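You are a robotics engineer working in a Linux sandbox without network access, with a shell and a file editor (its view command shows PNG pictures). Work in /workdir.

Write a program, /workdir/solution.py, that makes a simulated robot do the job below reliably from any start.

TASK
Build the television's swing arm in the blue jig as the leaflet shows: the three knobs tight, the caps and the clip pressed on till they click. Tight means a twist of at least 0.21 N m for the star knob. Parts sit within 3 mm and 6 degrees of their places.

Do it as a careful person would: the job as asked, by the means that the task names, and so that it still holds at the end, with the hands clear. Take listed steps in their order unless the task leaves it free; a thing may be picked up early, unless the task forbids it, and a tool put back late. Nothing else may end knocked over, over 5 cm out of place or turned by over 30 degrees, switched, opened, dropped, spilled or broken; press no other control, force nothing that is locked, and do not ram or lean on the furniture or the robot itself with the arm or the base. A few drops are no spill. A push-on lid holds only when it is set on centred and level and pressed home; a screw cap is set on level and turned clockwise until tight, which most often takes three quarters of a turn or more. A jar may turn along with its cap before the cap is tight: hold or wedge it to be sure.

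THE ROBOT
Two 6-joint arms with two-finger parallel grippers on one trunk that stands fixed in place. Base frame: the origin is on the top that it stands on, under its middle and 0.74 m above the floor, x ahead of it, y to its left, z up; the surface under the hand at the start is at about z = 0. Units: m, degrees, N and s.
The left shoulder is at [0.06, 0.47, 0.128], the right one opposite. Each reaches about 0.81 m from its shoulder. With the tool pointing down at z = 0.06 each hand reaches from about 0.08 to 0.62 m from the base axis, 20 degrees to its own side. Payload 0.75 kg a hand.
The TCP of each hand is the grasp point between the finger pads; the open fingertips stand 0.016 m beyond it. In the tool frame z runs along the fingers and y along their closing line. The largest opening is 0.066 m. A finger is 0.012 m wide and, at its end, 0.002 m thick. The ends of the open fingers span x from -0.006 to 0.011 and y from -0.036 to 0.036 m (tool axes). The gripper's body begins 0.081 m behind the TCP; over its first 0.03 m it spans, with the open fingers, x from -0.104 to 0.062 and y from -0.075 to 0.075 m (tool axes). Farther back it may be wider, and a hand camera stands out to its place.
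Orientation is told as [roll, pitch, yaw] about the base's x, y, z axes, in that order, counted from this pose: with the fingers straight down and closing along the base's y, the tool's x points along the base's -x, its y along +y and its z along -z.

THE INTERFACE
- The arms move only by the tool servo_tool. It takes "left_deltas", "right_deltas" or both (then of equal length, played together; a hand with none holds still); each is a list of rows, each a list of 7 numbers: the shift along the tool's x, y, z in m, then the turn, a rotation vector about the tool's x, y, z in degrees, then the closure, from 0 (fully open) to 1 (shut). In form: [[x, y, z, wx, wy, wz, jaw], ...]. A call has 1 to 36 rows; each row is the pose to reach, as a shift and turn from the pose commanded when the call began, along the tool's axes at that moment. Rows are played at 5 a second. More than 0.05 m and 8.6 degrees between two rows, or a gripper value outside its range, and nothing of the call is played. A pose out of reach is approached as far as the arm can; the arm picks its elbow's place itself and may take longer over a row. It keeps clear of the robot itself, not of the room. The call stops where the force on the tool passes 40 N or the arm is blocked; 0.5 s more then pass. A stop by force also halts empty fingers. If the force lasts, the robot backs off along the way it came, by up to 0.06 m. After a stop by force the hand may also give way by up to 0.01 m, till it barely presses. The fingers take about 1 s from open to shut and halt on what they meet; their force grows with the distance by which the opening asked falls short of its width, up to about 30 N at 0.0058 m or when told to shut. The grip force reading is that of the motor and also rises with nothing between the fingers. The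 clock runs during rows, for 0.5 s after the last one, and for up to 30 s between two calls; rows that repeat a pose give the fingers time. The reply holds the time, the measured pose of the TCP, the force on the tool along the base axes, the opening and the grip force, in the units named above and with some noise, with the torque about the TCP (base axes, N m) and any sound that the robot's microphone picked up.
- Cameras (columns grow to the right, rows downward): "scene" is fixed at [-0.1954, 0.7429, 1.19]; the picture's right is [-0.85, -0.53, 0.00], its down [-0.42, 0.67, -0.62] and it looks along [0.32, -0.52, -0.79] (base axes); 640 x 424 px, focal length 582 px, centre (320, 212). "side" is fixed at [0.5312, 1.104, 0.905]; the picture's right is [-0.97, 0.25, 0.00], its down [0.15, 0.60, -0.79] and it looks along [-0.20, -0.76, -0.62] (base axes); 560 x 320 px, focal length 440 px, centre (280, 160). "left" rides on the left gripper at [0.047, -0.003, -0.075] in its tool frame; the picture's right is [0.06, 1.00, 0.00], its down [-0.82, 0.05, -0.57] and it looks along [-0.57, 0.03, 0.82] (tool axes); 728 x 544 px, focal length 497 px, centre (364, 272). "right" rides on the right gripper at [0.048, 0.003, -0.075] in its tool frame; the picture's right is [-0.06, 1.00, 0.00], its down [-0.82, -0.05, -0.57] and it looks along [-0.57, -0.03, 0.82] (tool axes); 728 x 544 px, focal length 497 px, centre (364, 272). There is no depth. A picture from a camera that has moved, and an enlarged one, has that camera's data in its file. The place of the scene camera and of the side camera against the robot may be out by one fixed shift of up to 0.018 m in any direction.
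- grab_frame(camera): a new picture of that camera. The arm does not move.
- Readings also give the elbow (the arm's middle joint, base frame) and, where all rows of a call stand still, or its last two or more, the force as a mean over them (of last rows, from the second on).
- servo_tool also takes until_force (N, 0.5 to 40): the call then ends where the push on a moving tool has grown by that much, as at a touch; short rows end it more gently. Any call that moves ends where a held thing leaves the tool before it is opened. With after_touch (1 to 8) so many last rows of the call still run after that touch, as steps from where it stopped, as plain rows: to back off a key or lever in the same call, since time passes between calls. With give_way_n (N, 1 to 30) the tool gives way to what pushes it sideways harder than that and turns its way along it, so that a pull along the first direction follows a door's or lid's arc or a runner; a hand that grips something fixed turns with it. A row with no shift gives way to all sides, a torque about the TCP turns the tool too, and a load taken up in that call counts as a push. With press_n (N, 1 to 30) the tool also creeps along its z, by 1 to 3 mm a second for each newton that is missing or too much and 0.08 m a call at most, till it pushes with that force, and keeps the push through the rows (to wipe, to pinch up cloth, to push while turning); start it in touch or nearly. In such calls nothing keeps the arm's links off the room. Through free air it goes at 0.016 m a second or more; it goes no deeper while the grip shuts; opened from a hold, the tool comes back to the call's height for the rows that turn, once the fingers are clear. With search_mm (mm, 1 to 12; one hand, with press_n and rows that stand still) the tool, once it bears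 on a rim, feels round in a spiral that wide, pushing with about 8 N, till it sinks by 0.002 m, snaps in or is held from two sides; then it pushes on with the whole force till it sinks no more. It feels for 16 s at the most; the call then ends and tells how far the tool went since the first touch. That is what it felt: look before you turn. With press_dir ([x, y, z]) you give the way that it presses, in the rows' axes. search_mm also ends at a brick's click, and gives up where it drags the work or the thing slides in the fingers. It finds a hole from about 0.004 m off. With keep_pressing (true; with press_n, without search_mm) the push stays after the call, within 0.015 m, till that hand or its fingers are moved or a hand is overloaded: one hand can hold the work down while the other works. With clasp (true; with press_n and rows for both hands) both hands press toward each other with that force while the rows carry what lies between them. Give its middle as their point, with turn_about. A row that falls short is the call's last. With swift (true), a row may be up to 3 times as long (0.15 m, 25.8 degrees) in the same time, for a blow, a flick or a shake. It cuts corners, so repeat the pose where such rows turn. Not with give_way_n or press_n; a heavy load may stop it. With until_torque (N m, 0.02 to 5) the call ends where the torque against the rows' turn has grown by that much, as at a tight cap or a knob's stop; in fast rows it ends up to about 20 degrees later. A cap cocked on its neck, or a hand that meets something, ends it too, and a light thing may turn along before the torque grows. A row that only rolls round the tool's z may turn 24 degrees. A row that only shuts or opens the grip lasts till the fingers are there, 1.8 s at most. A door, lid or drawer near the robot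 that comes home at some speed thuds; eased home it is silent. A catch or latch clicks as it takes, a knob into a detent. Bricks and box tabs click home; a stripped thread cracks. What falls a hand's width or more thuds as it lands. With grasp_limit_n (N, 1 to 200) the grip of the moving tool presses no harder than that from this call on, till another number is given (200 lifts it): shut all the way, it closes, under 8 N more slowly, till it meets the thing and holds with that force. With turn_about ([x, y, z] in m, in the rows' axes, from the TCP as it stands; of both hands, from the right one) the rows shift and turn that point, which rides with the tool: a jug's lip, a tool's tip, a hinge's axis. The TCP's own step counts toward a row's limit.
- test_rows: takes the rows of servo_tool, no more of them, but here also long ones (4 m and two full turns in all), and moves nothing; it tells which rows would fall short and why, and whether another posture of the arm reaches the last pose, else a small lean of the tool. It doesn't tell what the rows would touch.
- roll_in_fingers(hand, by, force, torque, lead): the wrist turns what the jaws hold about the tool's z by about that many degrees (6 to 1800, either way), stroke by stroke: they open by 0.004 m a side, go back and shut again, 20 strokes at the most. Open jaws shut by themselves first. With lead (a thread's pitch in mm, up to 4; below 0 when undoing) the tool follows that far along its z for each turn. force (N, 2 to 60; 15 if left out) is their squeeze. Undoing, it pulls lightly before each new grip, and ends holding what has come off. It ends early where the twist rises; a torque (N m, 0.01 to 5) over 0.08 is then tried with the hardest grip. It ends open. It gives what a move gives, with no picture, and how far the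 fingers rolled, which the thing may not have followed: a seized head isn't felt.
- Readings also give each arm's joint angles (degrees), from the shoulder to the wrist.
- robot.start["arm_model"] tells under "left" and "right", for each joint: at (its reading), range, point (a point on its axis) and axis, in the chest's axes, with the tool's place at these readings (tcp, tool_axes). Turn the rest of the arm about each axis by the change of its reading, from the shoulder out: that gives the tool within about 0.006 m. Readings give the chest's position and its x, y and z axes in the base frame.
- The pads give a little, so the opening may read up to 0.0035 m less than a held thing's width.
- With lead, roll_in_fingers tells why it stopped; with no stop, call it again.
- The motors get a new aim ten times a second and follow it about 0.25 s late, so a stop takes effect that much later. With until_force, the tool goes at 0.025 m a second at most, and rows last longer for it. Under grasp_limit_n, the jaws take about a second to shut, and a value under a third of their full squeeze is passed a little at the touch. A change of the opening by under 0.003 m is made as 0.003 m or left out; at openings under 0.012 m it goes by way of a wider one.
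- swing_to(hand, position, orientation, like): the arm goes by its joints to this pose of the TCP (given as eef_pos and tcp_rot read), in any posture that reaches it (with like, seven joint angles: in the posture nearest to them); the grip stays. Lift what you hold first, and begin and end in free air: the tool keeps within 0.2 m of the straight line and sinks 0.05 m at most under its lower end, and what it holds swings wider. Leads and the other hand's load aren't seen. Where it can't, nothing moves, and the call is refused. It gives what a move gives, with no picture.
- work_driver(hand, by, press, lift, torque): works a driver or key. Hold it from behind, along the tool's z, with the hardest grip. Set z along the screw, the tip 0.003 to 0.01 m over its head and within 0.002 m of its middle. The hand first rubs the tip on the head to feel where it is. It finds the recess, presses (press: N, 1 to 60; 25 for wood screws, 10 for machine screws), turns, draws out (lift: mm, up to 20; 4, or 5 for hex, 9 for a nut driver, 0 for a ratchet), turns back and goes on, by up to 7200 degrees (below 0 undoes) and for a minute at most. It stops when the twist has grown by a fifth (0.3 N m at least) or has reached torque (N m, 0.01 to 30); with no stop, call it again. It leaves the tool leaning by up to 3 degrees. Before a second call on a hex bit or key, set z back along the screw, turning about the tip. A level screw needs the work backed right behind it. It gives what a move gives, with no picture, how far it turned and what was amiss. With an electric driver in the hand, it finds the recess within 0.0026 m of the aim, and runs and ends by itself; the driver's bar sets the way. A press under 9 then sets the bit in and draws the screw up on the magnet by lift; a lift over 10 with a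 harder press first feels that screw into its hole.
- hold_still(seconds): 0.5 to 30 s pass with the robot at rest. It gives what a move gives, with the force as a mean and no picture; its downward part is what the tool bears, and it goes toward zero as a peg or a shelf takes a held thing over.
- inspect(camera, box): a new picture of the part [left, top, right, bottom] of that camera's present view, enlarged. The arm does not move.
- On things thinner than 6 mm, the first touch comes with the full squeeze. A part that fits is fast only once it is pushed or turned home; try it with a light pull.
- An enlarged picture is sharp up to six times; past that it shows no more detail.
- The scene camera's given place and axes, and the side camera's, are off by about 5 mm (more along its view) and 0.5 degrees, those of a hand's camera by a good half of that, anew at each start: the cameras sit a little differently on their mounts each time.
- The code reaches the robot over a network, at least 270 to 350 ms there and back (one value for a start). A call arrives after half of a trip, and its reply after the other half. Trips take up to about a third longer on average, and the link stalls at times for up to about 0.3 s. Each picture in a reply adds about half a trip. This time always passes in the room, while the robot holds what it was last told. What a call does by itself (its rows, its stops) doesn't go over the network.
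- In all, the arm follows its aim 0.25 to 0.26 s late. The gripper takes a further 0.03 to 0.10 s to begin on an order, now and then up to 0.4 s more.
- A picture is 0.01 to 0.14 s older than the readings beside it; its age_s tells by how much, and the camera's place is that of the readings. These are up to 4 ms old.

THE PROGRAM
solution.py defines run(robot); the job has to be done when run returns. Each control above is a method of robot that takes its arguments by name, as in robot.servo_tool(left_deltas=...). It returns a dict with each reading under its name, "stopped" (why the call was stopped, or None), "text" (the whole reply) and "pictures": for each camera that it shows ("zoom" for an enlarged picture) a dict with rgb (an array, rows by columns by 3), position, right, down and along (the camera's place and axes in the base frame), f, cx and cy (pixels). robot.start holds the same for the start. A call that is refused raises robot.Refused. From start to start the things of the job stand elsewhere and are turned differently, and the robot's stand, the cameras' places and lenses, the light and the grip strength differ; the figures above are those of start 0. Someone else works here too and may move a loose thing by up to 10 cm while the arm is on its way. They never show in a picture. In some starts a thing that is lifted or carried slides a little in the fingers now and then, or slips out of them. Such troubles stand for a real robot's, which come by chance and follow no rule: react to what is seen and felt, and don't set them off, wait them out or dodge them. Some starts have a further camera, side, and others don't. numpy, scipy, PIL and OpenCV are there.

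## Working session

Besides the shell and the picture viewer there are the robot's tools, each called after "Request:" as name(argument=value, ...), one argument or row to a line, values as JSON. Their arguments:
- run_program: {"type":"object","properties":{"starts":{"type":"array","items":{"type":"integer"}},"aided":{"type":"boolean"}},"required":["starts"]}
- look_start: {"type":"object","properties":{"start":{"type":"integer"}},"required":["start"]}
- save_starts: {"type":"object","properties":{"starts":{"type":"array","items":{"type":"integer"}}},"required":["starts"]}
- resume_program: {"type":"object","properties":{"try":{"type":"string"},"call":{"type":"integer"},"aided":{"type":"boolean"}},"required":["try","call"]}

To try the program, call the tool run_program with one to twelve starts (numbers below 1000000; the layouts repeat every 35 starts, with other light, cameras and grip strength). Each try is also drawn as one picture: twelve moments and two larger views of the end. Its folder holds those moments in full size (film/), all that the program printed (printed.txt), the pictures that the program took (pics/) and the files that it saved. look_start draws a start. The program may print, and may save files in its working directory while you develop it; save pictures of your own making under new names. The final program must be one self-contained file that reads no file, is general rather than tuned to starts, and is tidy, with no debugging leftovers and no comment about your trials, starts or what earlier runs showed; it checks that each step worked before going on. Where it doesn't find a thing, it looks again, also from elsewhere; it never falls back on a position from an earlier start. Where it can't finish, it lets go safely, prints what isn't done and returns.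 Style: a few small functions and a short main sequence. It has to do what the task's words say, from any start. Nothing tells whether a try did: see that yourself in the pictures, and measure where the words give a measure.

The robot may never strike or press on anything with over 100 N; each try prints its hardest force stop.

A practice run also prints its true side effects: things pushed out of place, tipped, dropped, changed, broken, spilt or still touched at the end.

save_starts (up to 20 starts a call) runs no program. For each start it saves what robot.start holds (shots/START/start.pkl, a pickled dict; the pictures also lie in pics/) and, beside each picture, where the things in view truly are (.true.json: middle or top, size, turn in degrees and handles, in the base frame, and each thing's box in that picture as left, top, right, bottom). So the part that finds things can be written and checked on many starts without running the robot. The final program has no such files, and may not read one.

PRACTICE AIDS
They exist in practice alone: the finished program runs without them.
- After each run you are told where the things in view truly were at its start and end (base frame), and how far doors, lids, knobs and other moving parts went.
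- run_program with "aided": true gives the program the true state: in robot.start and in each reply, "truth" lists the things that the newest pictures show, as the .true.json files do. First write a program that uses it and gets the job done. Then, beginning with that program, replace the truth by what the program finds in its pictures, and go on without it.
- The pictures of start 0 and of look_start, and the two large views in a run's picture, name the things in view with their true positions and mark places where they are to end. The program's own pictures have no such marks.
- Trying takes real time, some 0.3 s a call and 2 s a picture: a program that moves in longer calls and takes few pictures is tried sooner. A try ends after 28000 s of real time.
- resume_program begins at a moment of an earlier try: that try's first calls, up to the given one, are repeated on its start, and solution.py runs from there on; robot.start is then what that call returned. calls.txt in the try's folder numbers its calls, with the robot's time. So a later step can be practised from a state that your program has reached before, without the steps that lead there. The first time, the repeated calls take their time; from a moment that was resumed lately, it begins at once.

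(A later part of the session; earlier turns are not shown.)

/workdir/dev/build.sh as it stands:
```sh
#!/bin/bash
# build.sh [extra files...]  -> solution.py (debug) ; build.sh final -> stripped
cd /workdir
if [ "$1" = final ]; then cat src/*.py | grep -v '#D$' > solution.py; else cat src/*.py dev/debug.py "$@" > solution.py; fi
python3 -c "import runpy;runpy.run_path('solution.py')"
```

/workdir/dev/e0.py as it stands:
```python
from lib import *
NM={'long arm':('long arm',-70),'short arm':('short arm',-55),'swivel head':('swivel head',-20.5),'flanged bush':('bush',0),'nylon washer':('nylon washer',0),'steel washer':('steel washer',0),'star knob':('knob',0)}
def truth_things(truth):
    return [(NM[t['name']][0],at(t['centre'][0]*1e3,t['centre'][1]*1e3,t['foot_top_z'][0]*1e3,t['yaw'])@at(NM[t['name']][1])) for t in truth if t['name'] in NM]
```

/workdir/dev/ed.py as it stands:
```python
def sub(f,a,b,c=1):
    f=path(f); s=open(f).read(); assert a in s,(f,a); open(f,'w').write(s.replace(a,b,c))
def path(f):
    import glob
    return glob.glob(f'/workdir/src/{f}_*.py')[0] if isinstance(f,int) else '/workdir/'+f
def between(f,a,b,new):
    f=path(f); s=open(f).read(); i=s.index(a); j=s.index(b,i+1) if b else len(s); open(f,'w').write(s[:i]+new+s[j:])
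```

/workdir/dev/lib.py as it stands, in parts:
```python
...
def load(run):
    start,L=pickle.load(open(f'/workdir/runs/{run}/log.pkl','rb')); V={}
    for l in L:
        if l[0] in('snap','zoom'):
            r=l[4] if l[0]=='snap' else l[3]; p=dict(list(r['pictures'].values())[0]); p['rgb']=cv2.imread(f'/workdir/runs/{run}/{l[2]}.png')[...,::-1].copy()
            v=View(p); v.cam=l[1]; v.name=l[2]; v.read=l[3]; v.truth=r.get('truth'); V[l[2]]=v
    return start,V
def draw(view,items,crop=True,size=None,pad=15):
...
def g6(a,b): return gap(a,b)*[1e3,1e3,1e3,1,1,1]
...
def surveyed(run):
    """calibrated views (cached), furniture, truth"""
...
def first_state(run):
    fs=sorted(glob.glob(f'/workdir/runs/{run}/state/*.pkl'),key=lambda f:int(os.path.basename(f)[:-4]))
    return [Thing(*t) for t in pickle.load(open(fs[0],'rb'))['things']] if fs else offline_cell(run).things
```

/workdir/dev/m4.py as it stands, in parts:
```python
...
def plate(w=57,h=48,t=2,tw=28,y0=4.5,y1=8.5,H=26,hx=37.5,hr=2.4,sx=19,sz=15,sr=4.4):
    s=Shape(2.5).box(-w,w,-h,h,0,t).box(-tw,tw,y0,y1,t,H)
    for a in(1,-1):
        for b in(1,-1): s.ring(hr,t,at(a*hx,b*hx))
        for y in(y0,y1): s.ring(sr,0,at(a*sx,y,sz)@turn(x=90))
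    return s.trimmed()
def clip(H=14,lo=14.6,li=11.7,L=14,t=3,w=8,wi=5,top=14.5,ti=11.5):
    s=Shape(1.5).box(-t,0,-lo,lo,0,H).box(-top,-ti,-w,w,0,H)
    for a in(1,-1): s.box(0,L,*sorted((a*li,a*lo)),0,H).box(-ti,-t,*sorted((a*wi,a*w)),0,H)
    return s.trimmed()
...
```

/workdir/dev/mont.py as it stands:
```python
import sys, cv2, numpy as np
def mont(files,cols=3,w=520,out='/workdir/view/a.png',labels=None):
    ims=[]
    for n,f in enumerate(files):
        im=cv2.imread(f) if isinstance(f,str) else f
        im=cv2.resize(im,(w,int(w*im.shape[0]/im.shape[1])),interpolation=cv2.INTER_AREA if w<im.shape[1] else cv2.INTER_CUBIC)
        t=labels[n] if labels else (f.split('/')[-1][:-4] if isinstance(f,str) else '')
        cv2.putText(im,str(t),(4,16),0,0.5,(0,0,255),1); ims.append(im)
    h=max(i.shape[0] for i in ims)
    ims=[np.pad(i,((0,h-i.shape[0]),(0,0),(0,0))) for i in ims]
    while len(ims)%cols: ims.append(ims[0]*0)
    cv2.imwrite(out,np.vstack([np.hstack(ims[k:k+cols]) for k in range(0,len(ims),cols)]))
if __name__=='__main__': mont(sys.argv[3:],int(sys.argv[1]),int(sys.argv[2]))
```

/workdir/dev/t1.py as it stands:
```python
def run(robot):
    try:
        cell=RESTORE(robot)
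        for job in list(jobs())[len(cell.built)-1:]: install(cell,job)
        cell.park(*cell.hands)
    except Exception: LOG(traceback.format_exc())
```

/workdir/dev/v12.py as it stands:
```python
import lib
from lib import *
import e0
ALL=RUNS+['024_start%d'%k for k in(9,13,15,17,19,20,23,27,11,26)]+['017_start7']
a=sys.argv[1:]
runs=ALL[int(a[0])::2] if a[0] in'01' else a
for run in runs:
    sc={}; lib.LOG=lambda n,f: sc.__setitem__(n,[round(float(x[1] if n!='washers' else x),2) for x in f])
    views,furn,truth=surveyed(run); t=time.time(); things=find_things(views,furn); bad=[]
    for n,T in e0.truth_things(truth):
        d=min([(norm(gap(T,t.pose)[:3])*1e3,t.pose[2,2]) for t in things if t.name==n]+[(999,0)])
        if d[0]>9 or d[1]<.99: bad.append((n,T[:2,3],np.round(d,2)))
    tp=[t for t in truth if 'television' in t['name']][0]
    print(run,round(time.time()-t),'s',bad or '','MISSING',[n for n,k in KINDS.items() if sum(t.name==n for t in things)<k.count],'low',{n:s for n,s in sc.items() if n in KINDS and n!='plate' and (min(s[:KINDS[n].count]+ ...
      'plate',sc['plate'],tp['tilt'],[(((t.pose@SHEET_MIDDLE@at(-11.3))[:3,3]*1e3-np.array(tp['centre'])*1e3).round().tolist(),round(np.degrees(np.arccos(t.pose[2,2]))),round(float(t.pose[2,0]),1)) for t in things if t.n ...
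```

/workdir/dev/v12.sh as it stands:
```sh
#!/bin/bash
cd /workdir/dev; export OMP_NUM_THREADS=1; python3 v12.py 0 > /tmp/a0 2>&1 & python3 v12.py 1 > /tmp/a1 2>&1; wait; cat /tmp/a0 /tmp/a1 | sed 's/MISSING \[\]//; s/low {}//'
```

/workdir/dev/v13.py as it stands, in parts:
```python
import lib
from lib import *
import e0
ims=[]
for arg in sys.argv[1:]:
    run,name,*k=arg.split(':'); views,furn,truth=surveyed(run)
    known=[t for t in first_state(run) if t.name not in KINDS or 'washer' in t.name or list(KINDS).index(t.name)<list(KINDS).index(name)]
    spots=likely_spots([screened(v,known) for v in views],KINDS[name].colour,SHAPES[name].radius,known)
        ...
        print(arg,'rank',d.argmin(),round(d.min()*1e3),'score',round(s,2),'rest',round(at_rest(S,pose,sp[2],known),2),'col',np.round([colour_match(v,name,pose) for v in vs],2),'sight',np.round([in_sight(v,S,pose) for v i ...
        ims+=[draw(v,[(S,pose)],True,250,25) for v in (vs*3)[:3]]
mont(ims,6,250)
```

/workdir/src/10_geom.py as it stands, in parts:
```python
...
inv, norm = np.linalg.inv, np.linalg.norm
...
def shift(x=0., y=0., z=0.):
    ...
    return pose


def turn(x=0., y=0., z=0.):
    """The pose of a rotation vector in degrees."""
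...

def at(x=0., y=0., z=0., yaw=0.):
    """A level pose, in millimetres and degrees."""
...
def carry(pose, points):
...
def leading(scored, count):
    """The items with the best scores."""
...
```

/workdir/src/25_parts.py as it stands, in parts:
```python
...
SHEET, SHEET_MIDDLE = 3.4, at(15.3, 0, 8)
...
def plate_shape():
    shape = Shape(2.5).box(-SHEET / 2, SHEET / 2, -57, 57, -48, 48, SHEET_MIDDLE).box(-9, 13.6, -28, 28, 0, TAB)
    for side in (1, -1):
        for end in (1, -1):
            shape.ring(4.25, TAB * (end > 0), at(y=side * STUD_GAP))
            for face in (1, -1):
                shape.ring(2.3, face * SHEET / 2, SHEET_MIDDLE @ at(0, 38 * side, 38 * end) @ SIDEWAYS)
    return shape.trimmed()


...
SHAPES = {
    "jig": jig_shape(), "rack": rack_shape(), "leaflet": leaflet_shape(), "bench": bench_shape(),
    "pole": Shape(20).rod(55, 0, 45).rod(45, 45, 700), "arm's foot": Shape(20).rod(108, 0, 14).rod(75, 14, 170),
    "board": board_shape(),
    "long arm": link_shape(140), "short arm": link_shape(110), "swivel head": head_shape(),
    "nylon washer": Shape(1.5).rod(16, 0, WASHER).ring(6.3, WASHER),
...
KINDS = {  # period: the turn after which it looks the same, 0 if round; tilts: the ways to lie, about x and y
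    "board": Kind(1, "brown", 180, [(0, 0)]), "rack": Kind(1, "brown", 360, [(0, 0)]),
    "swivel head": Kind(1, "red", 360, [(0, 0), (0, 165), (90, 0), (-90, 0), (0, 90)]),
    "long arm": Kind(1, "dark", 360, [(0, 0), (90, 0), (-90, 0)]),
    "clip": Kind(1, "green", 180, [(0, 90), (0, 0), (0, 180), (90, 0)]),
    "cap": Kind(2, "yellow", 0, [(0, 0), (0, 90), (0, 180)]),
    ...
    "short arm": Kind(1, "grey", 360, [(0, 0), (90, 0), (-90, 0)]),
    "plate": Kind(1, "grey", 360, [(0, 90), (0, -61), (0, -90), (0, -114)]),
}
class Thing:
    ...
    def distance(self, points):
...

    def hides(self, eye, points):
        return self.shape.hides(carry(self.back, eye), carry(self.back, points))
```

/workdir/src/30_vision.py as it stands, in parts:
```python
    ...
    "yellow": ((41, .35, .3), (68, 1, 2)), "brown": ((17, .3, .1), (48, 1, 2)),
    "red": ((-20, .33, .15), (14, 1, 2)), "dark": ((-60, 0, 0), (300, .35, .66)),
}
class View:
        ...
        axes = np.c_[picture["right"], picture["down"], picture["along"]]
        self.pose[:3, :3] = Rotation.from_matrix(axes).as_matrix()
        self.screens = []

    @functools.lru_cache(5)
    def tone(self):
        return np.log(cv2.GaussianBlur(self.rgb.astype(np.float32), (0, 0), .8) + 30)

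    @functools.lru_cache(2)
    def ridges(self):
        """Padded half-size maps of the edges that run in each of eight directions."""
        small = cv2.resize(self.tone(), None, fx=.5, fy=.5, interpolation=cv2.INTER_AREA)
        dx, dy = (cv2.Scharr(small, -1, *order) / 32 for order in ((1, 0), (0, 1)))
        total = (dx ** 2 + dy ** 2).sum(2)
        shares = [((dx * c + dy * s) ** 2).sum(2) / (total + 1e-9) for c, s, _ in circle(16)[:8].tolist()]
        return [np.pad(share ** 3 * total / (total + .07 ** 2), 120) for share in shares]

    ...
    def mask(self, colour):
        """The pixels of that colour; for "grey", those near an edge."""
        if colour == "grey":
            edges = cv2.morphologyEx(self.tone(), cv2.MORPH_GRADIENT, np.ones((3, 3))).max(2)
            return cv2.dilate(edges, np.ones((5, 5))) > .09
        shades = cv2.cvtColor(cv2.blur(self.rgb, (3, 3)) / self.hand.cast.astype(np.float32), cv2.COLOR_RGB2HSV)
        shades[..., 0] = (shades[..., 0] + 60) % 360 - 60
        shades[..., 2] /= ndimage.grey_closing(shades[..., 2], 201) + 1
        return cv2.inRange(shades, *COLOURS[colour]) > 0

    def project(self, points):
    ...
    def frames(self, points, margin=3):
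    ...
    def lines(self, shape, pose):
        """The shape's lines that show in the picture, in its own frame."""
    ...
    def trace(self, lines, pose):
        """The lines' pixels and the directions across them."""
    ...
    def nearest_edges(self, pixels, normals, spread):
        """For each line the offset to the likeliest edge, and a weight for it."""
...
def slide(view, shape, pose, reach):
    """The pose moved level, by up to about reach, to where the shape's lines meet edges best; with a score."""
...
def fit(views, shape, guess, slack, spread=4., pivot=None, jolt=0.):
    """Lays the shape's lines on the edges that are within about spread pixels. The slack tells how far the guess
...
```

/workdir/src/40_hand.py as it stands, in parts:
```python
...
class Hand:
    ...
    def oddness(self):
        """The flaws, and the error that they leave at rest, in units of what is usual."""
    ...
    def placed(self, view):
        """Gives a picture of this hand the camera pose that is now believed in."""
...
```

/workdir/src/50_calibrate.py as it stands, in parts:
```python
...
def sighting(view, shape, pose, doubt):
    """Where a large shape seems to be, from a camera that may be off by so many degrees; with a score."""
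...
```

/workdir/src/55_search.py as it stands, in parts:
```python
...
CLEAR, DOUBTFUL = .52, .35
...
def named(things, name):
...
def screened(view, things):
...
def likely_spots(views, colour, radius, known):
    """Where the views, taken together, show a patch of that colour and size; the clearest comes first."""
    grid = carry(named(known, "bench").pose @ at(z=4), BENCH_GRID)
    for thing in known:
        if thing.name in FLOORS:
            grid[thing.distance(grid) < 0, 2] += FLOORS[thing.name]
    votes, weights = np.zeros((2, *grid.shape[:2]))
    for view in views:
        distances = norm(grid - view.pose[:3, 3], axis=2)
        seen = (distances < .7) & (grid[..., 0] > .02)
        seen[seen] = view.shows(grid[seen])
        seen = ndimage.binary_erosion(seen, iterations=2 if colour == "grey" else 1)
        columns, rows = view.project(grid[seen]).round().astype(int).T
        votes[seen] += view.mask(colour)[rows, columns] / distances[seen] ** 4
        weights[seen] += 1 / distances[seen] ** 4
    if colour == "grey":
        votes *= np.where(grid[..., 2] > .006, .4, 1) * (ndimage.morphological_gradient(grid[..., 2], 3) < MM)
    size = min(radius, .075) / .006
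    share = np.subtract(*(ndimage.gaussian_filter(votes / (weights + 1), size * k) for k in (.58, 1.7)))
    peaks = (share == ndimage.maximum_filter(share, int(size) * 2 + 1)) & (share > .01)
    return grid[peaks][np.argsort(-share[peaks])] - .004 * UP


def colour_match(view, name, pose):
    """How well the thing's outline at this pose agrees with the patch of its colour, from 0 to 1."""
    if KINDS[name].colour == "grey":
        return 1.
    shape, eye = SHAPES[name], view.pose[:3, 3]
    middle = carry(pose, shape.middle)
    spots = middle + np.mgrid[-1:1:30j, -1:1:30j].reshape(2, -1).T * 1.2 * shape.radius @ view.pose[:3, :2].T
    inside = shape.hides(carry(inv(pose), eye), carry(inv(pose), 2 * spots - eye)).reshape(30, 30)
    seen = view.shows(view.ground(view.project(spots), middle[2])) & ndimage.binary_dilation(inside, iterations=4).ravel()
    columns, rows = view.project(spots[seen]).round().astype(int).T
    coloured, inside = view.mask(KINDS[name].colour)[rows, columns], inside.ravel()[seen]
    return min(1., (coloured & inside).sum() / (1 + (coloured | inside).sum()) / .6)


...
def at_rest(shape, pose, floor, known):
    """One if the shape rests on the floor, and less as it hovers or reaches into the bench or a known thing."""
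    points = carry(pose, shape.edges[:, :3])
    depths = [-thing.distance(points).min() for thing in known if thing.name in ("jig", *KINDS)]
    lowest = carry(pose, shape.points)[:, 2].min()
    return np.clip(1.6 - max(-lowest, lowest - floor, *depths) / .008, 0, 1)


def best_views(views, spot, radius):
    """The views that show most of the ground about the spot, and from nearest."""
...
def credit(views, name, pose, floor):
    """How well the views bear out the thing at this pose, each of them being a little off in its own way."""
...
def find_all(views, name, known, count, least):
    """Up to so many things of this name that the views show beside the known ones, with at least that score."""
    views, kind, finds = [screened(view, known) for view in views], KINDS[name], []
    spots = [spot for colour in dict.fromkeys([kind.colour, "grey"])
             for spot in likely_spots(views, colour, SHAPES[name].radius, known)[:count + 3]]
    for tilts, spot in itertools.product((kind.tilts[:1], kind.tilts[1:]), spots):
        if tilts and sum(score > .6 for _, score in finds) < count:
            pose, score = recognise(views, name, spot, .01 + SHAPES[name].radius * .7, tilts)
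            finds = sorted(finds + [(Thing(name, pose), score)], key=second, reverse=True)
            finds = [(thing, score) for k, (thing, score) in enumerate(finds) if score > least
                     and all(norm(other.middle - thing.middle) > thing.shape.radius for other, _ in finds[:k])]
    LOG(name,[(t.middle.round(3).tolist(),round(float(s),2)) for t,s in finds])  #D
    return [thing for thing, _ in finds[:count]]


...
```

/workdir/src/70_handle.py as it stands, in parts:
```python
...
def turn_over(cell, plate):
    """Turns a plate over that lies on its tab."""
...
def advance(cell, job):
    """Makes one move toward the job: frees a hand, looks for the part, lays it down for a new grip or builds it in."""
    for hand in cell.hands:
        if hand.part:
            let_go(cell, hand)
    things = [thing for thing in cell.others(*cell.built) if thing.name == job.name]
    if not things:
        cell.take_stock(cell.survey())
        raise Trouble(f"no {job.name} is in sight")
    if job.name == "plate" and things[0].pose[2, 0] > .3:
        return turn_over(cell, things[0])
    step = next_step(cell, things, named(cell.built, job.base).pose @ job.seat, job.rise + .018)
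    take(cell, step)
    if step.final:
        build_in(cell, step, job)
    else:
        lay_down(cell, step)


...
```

```bash
cd /workdir/dev; cat > c9.py <<'E'
from lib import *
for run in sys.argv[1:]:
    views,furn,truth=surveyed(run); hands=list(dict.fromkeys(v.hand for v in views)); jig=furn[0].pose; J=SHAPES['jig']; tr=[]
    for v in views:
        pose,s=sighting(v,J,jig,1); ln=v.lines(J,pose)
        if s>.45 and len(ln[0])>150:
            px,nm=v.trace(ln,pose); off,w=v.nearest_edges(px,nm,1.); ok=np.flatnonzero(w>.55)[::3]
            tr.append((v,ln[0][ok],(px+nm*off[:,None])[ok],nm[ok]))
    for use in((0,0,0,0),(1,0,0,0),(1,1,0,0),(1,1,1,1)):
        def err(x):
            out=[]
            for h,fl in zip(hands,x[3:27].reshape(2,-1)): h.flaws=fl
            for v,P,px,nm in tr:
                a=x[27:].reshape(2,4)[hands.index(v.hand)]*use; u=(v.hand.placed(v).project(carry(jig@at(*x[:2],0,x[2]),P))-v.centre)/v.f
                u=u*(1+a[0]/100+a[1]/100*(u**2).sum(1,keepdims=True)); out.append(((u*v.f+v.centre+a[2:]-px)*nm).sum(1))
            return np.r_[hands[0].oddness(),hands[1].oddness(),x[27:]/5,np.concatenate(out)/4]
        r=least_squares(err,np.r_[0,0,0,hands[0].flaws,hands[1].flaws,np.zeros(8)],ftol=1e-3)
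        print(run,use,'rms',round(4*r.fun[32:].std(),3),r.x[27:].round(1))
    print('   eye',[g6(np.eye(4),inv(h.mount)@h.eye).round(1) for h in hands])
E
OMP_NUM_THREADS=1 python3 c9.py 011_start0 011_start12 > /tmp/a0 & OMP_NUM_THREADS=1 python3 c9.py 024_start23 011_start21; wait; cat /tmp/a0
```

```text
024_start23 (0, 0, 0, 0) rms 0.529 [ 0. -0. -0.  0. -0. -0. -0.  0.]
024_start23 (1, 0, 0, 0) rms 0.529 [ 0.1  0.   0.   0.  -0.1 -0.  -0.  -0. ]
024_start23 (1, 1, 0, 0) rms 0.523 [-0.1  0.8  0.   0.  -0.  -0.  -0.   0. ]
024_start23 (1, 1, 1, 1) rms 0.517 [ 0.1  0.5 -1.2  0.6 -0.1  0.  -0.4 -0.9]
   eye [array([ 0.9,  1.9, -0. , -0.1,  0.3,  0.2]), array([ 0.6, -0.1, -2.2, -0. , -0.2,  0.1])]
011_start21 (0, 0, 0, 0) rms 0.573 [-0.  0. -0. -0. -0.  0.  0. -0.]
011_start21 (1, 0, 0, 0) rms 0.573 [-0.  0.  0.  0.  0. -0. -0. -0.]
011_start21 (1, 1, 0, 0) rms 0.568 [-0.1  0.5  0.   0.   0.  -0.1 -0.  -0. ]
011_start21 (1, 1, 1, 1) rms 0.558 [-0.3  0.6 -0.5 -1.5 -0.1 -0.1  0.8 -1.2]
   eye [array([-0.1, -2.4,  2. , -0.1,  0.2,  0.3]), array([ 1.8,  2.7, -2. ,  0.1, -0.2, -0. ])]
011_start0 (0, 0, 0, 0) rms 0.529 [ 0.  0.  0. -0. -0. -0.  0. -0.]
011_start0 (1, 0, 0, 0) rms 0.518 [-0.1  0.   0.  -0.   0.3 -0.   0.   0. ]
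011_start0 (1, 1, 0, 0) rms 0.514 [-0.2  0.4 -0.   0.   0.3 -0.  -0.  -0. ]
011_start0 (1, 1, 1, 1) rms 0.509 [-0.3  0.4 -0.7 -0.5  0.2 -0.   0.2 -0.6]
   eye [array([ 0.6, -3.6, -0.3, -0.3,  0.4, -0.2]), array([ 2.8,  1.3, -2.4, -0.1, -0.3,  0.1])]
011_start12 (0, 0, 0, 0) rms 0.613 [-0. -0. -0.  0.  0.  0. -0. -0.]
011_start12 (1, 0, 0, 0) rms 0.607 [-0.2 -0.   0.   0.  -0.2 -0.  -0.   0. ]
011_start12 (1, 1, 0, 0) rms 0.606 [-0.1 -0.2 -0.   0.  -0.2  0.1 -0.  -0. ]
011_start12 (1, 1, 1, 1) rms 0.6 [-0.3 -0.2 -0.8 -1.2 -0.3  0.1 -0.1 -1.1]
   eye [array([ 0.4,  1.1, -7.5,  0. ,  0.3, -0. ]), array([ 0.1, -0.5,  3.1, -0.2, -0.5,  0.2])]
```

```bash
cd /workdir/dev; sed -i 's/True,250,25) for v in (vs\*3)\[:3\]\]/True,500,15) for v in (vs*3)[:3]]/; s/mont(ims,6,250)/mont(ims,3,500)/' v13.py; python3 v13.py 011_start0:plate 011_start12:plate; python3 - <<'E'
import json,glob
print({tuple(t['size']) for f in glob.glob('/workdir/shots/*/pics/*.true.json') for t in (lambda d:d if isinstance(d,list) else d.get('things',d))(json.load(open(f))) if 'television' in t['name'] and 'size' in t})
E
```

```text
011_start0:plate rank 0 5 score 0.42 rest 0.58 col [1. 1. 1.] sight [1. 1. 1.] [-0.     0.003 -0.007]
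011_start12:plate rank 0 7 score 0.23 rest 0.34 col [1. 1. 1.] sight [1. 1. 1.] [-0.001 -0.002 -0.009]
{(0.026, 0.114, 0.096)}
```

View /workdir/view/a.png

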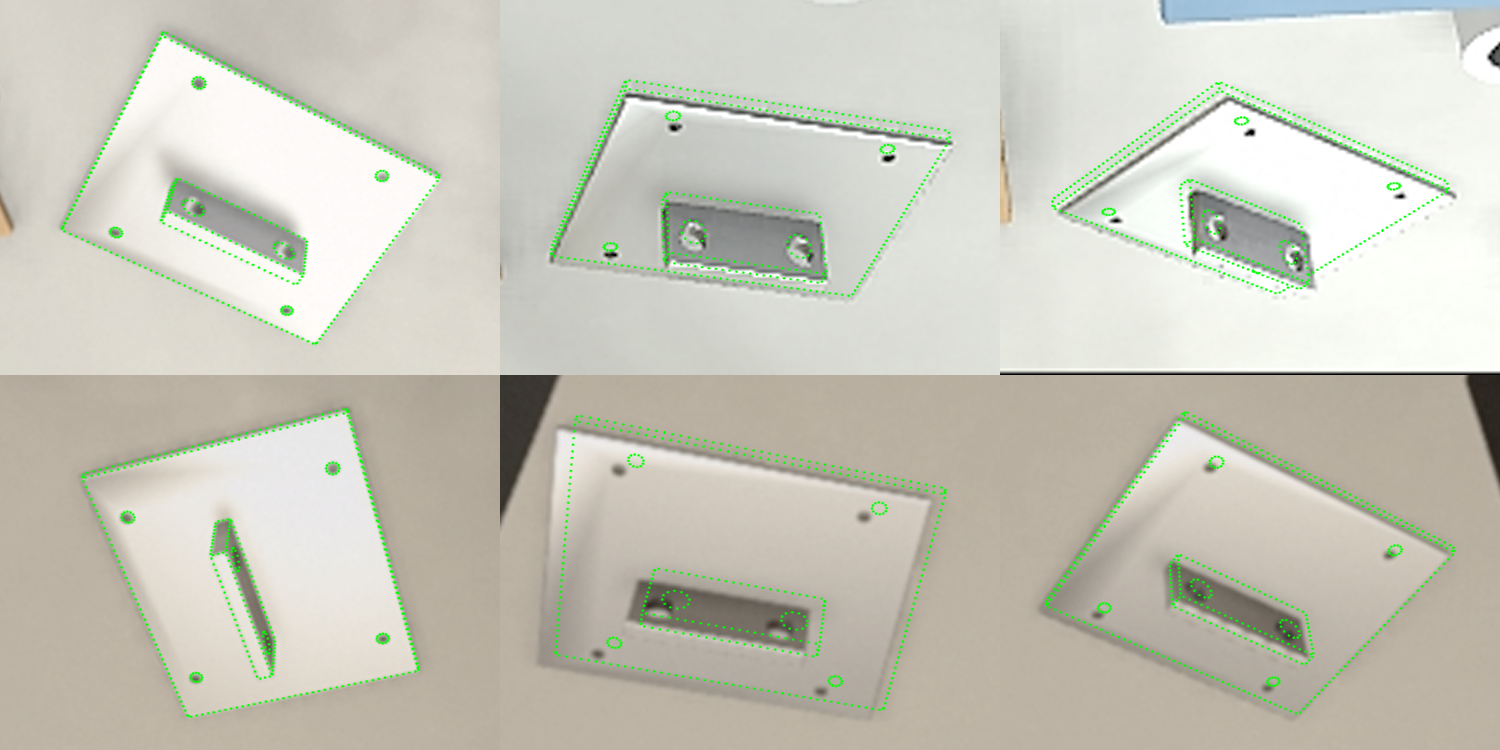

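```bash
cd /workdir/dev; python3 - <<'E'
from ed import *
sub(25,'-57, 57, -48, 48, SHEET_MIDDLE','-56.4, 56.4, -47.4, 47.4, SHEET_MIDDLE')
sub(25,'38 * side, 38 * end','37.5 * side, 37.5 * end')
sub(25,'[(0, 90), (0, -61), (0, -90), (0, -114)]','[(0, 90), (0, -61), (0, -114), (0, -90), (20, -88, -20)]')
sub(55,'np.clip(1.6 - max','np.clip(2 - max')
sub(30,'''"dark": ((-60, 0, 0), (300, .35, .66)),''','''"dark": ((-60, 0, 0), (300, .35, .66)), "grey": ((-60, 0, 0), (300, .24, 9)),''')
sub(30,'''for "grey", those near an edge."""
        if colour == "grey":''','''or those near an edge."""
        if colour == "edge":''')
sub(30,'"""The pixels of that colour; or','"""The pixels of that colour, or')
sub(30,'@functools.lru_cache(2)','@functools.lru_cache(4)')
sub(55,'''iterations=2 if colour == "grey" else 1''','''iterations=2 if colour == "edge" else 1''')
sub(55,'''    if colour == "grey":
        votes *=''','''    if colour == "edge":
        votes *=''')
sub(55,'''    if KINDS[name].colour == "grey":
        return 1.
''','')
sub(55,'''    return min(1., (coloured & inside).sum() / (1 + (coloured | inside).sum()) / .6)''','''    whole = .85 * inside.sum() if KINDS[name].colour == "grey" else .6 * (coloured | inside).sum()
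    return min(1., (coloured & inside).sum() / (1 + whole))''')
sub(55,'''    spots = [spot for colour in dict.fromkeys([kind.colour, "grey"])
             for spot in likely_spots(views, colour, SHAPES[name].radius, known)[:count + 3]]''','''    cues = ["edge"] if kind.colour == "grey" else [kind.colour] + ["edge"] * (least < CLEAR)
    spots = [spot for cue in cues for spot in likely_spots(views, cue, SHAPES[name].radius, known)[:count + 3]]''')
E
./v12.sh
```

```text
011_start0 15 s    plate [0.7] 90 [([-1.0, 1.0, -4.0], 91, -1.0)]
011_start5 23 s    plate [0.82] 114 [([-2.0, -1.0, -3.0], 115, 0.9)]
011_start11 21 s    plate [0.71] 91 [([-2.0, -0.0, -4.0], 90, 1.0)]
011_start21 16 s    plate [0.72] 90 [([-3.0, -0.0, 3.0], 89, -1.0)]
010_start16 47 s [('bush', array([ 0.634, -0.376]), array([149.64,   1.  ]))]  low {'bush': [0.42]} plate [0.45, 0.42] 106 [([7.0, 8.0, 20.0], 74, -0.9)]
024_start9 25 s    plate [0.73] 114 [([-1.0, -0.0, -2.0], 115, 0.9)]
024_start15 25 s    plate [0.68] 114 [([1.0, 1.0, 3.0], 115, 0.9)]
024_start19 22 s    plate [0.81] 61 [([2.0, 1.0, -2.0], 120, 0.9)]
024_start23 21 s    plate [0.78] 61 [([-1.0, -4.0, -3.0], 120, 0.9)]
024_start11 23 s    plate [0.83] 91 [([-2.0, -1.0, -4.0], 90, 1.0)]
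017_start7 16 s    plate [0.73] 90 [([-0.0, 0.0, -3.0], 90, -1.0)]
011_start3 16 s    plate [0.7] 90 [([-3.0, 0.0, 3.0], 90, -1.0)]
011_start8 22 s    plate [0.89] 61 [([0.0, 1.0, -2.0], 119, 0.9)]
011_start12 16 s    plate [0.67] 90 [([0.0, 2.0, -2.0], 91, -1.0)]
011_start22 23 s    plate [0.68] 114 [([0.0, -2.0, -0.0], 115, 0.9)]
010_start26 24 s  MISSING ['rack']  plate [0.79] 86 [([-0.0, -0.0, 1.0], 86, 1.0)]
024_start13 22 s    plate [0.84] 114 [([-4.0, -2.0, -5.0], 118, 0.9)]
024_start17 22 s    plate [0.73] 114 [([-4.0, -3.0, 1.0], 112, 0.9)]
024_start20 17 s    plate [0.74] 95 [([1.0, 3.0, 0.0], 94, -1.0)]
024_start27 29 s    plate [0.85] 61 [([2.0, 0.0, 1.0], 61, 0.9)]
024_start26 29 s   low {'rack': [0.58, 0.4]} plate [0.84] 86 [([2.0, 2.0, 1.0], 94, 1.0)]
```

```bash
cd /workdir/dev; python3 - <<'E'
from lib import *
run='010_start16'; views,furn,truth=surveyed(run); known=[t for t in first_state(run) if t.name not in('plate','bush')]
[screened(v,known) for v in views]; S=SHAPES['plate']; c=np.array([.499,.307,.017]); vs=best_views(views,c,.07)
res=[]
for roll in range(-40,41,10):
  for yaw in range(0,360,10):
    for t in(-106,-74):
      P=shift(*c)@turn(z=yaw)@turn(y=t)@turn(z=roll)@inv(shift(*S.middle)); res.append(slide(vs[0],S,P,.02))
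fits=[fit(vs,S,P,(8,8,6,10,10,6),6) for P in leading(res,10)]; P,s=max(fits,key=second); print(s,P[2],carry(P,S.middle),credit(vs,'plate',P,0),at_rest(S,P,0,known),carry(P,S.points)[:,2].min())
ims=[draw(v,[(S,P)],True,400) for v in vs]
b=np.array([.634,-.376,.01]); 
for v in views:
    if v.frames(b[None])[0]:
        print(v.hand.side,norm(b-v.pose[:3,3]).round(2),[t.name for t in v.screens if t.hides(v.pose[:3,3],b[None])[0]],v.mask('brown')[tuple(v.project(b).astype(int)[::-1])])
        if v.hand.side=='right': ims.append(draw(v,[(SHAPES['bush'],shift(*b[:2])),(SHAPES['leaflet'],named(known,'leaflet').pose)],False,400))
mont(ims[:8],4,380)
E
```

```text
0.5796146376837891 [ 0.9431 -0.1855 -0.2759  0.015 ] [0.499  0.3079 0.0166] 0.6883869394094484 1.0 -0.00018577200344394203
left 0.72 [] True
left 0.71 [] True
right 0.48 ['fingers'] False
right 0.61 ['fingers'] False
```

```bash
cd /workdir/dev; python3 - <<'E'
from ed import *
sub(70,'''    if job.name == "plate" and things[0].pose[2, 0] > .3:
        return turn_over(cell, things[0])
''','''    for plate in cell.things:
        if plate.name == "plate" and plate.pose[2, 0] > .3 and all(plate.touches(thing) for thing in things):
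            return turn_over(cell, plate)
''')
sub(25,'''    def hides(self, eye, points):
        return self.shape.hides(''','''    def touches(self, other):
        return self.distance(carry(other.pose, other.shape.edges[:, :3])).min() < .012

    def hides(self, eye, points):
        return self.shape.hides(''')
E
cd ..; dev/build.sh dev/t1.py
```

```text
(no output)
```

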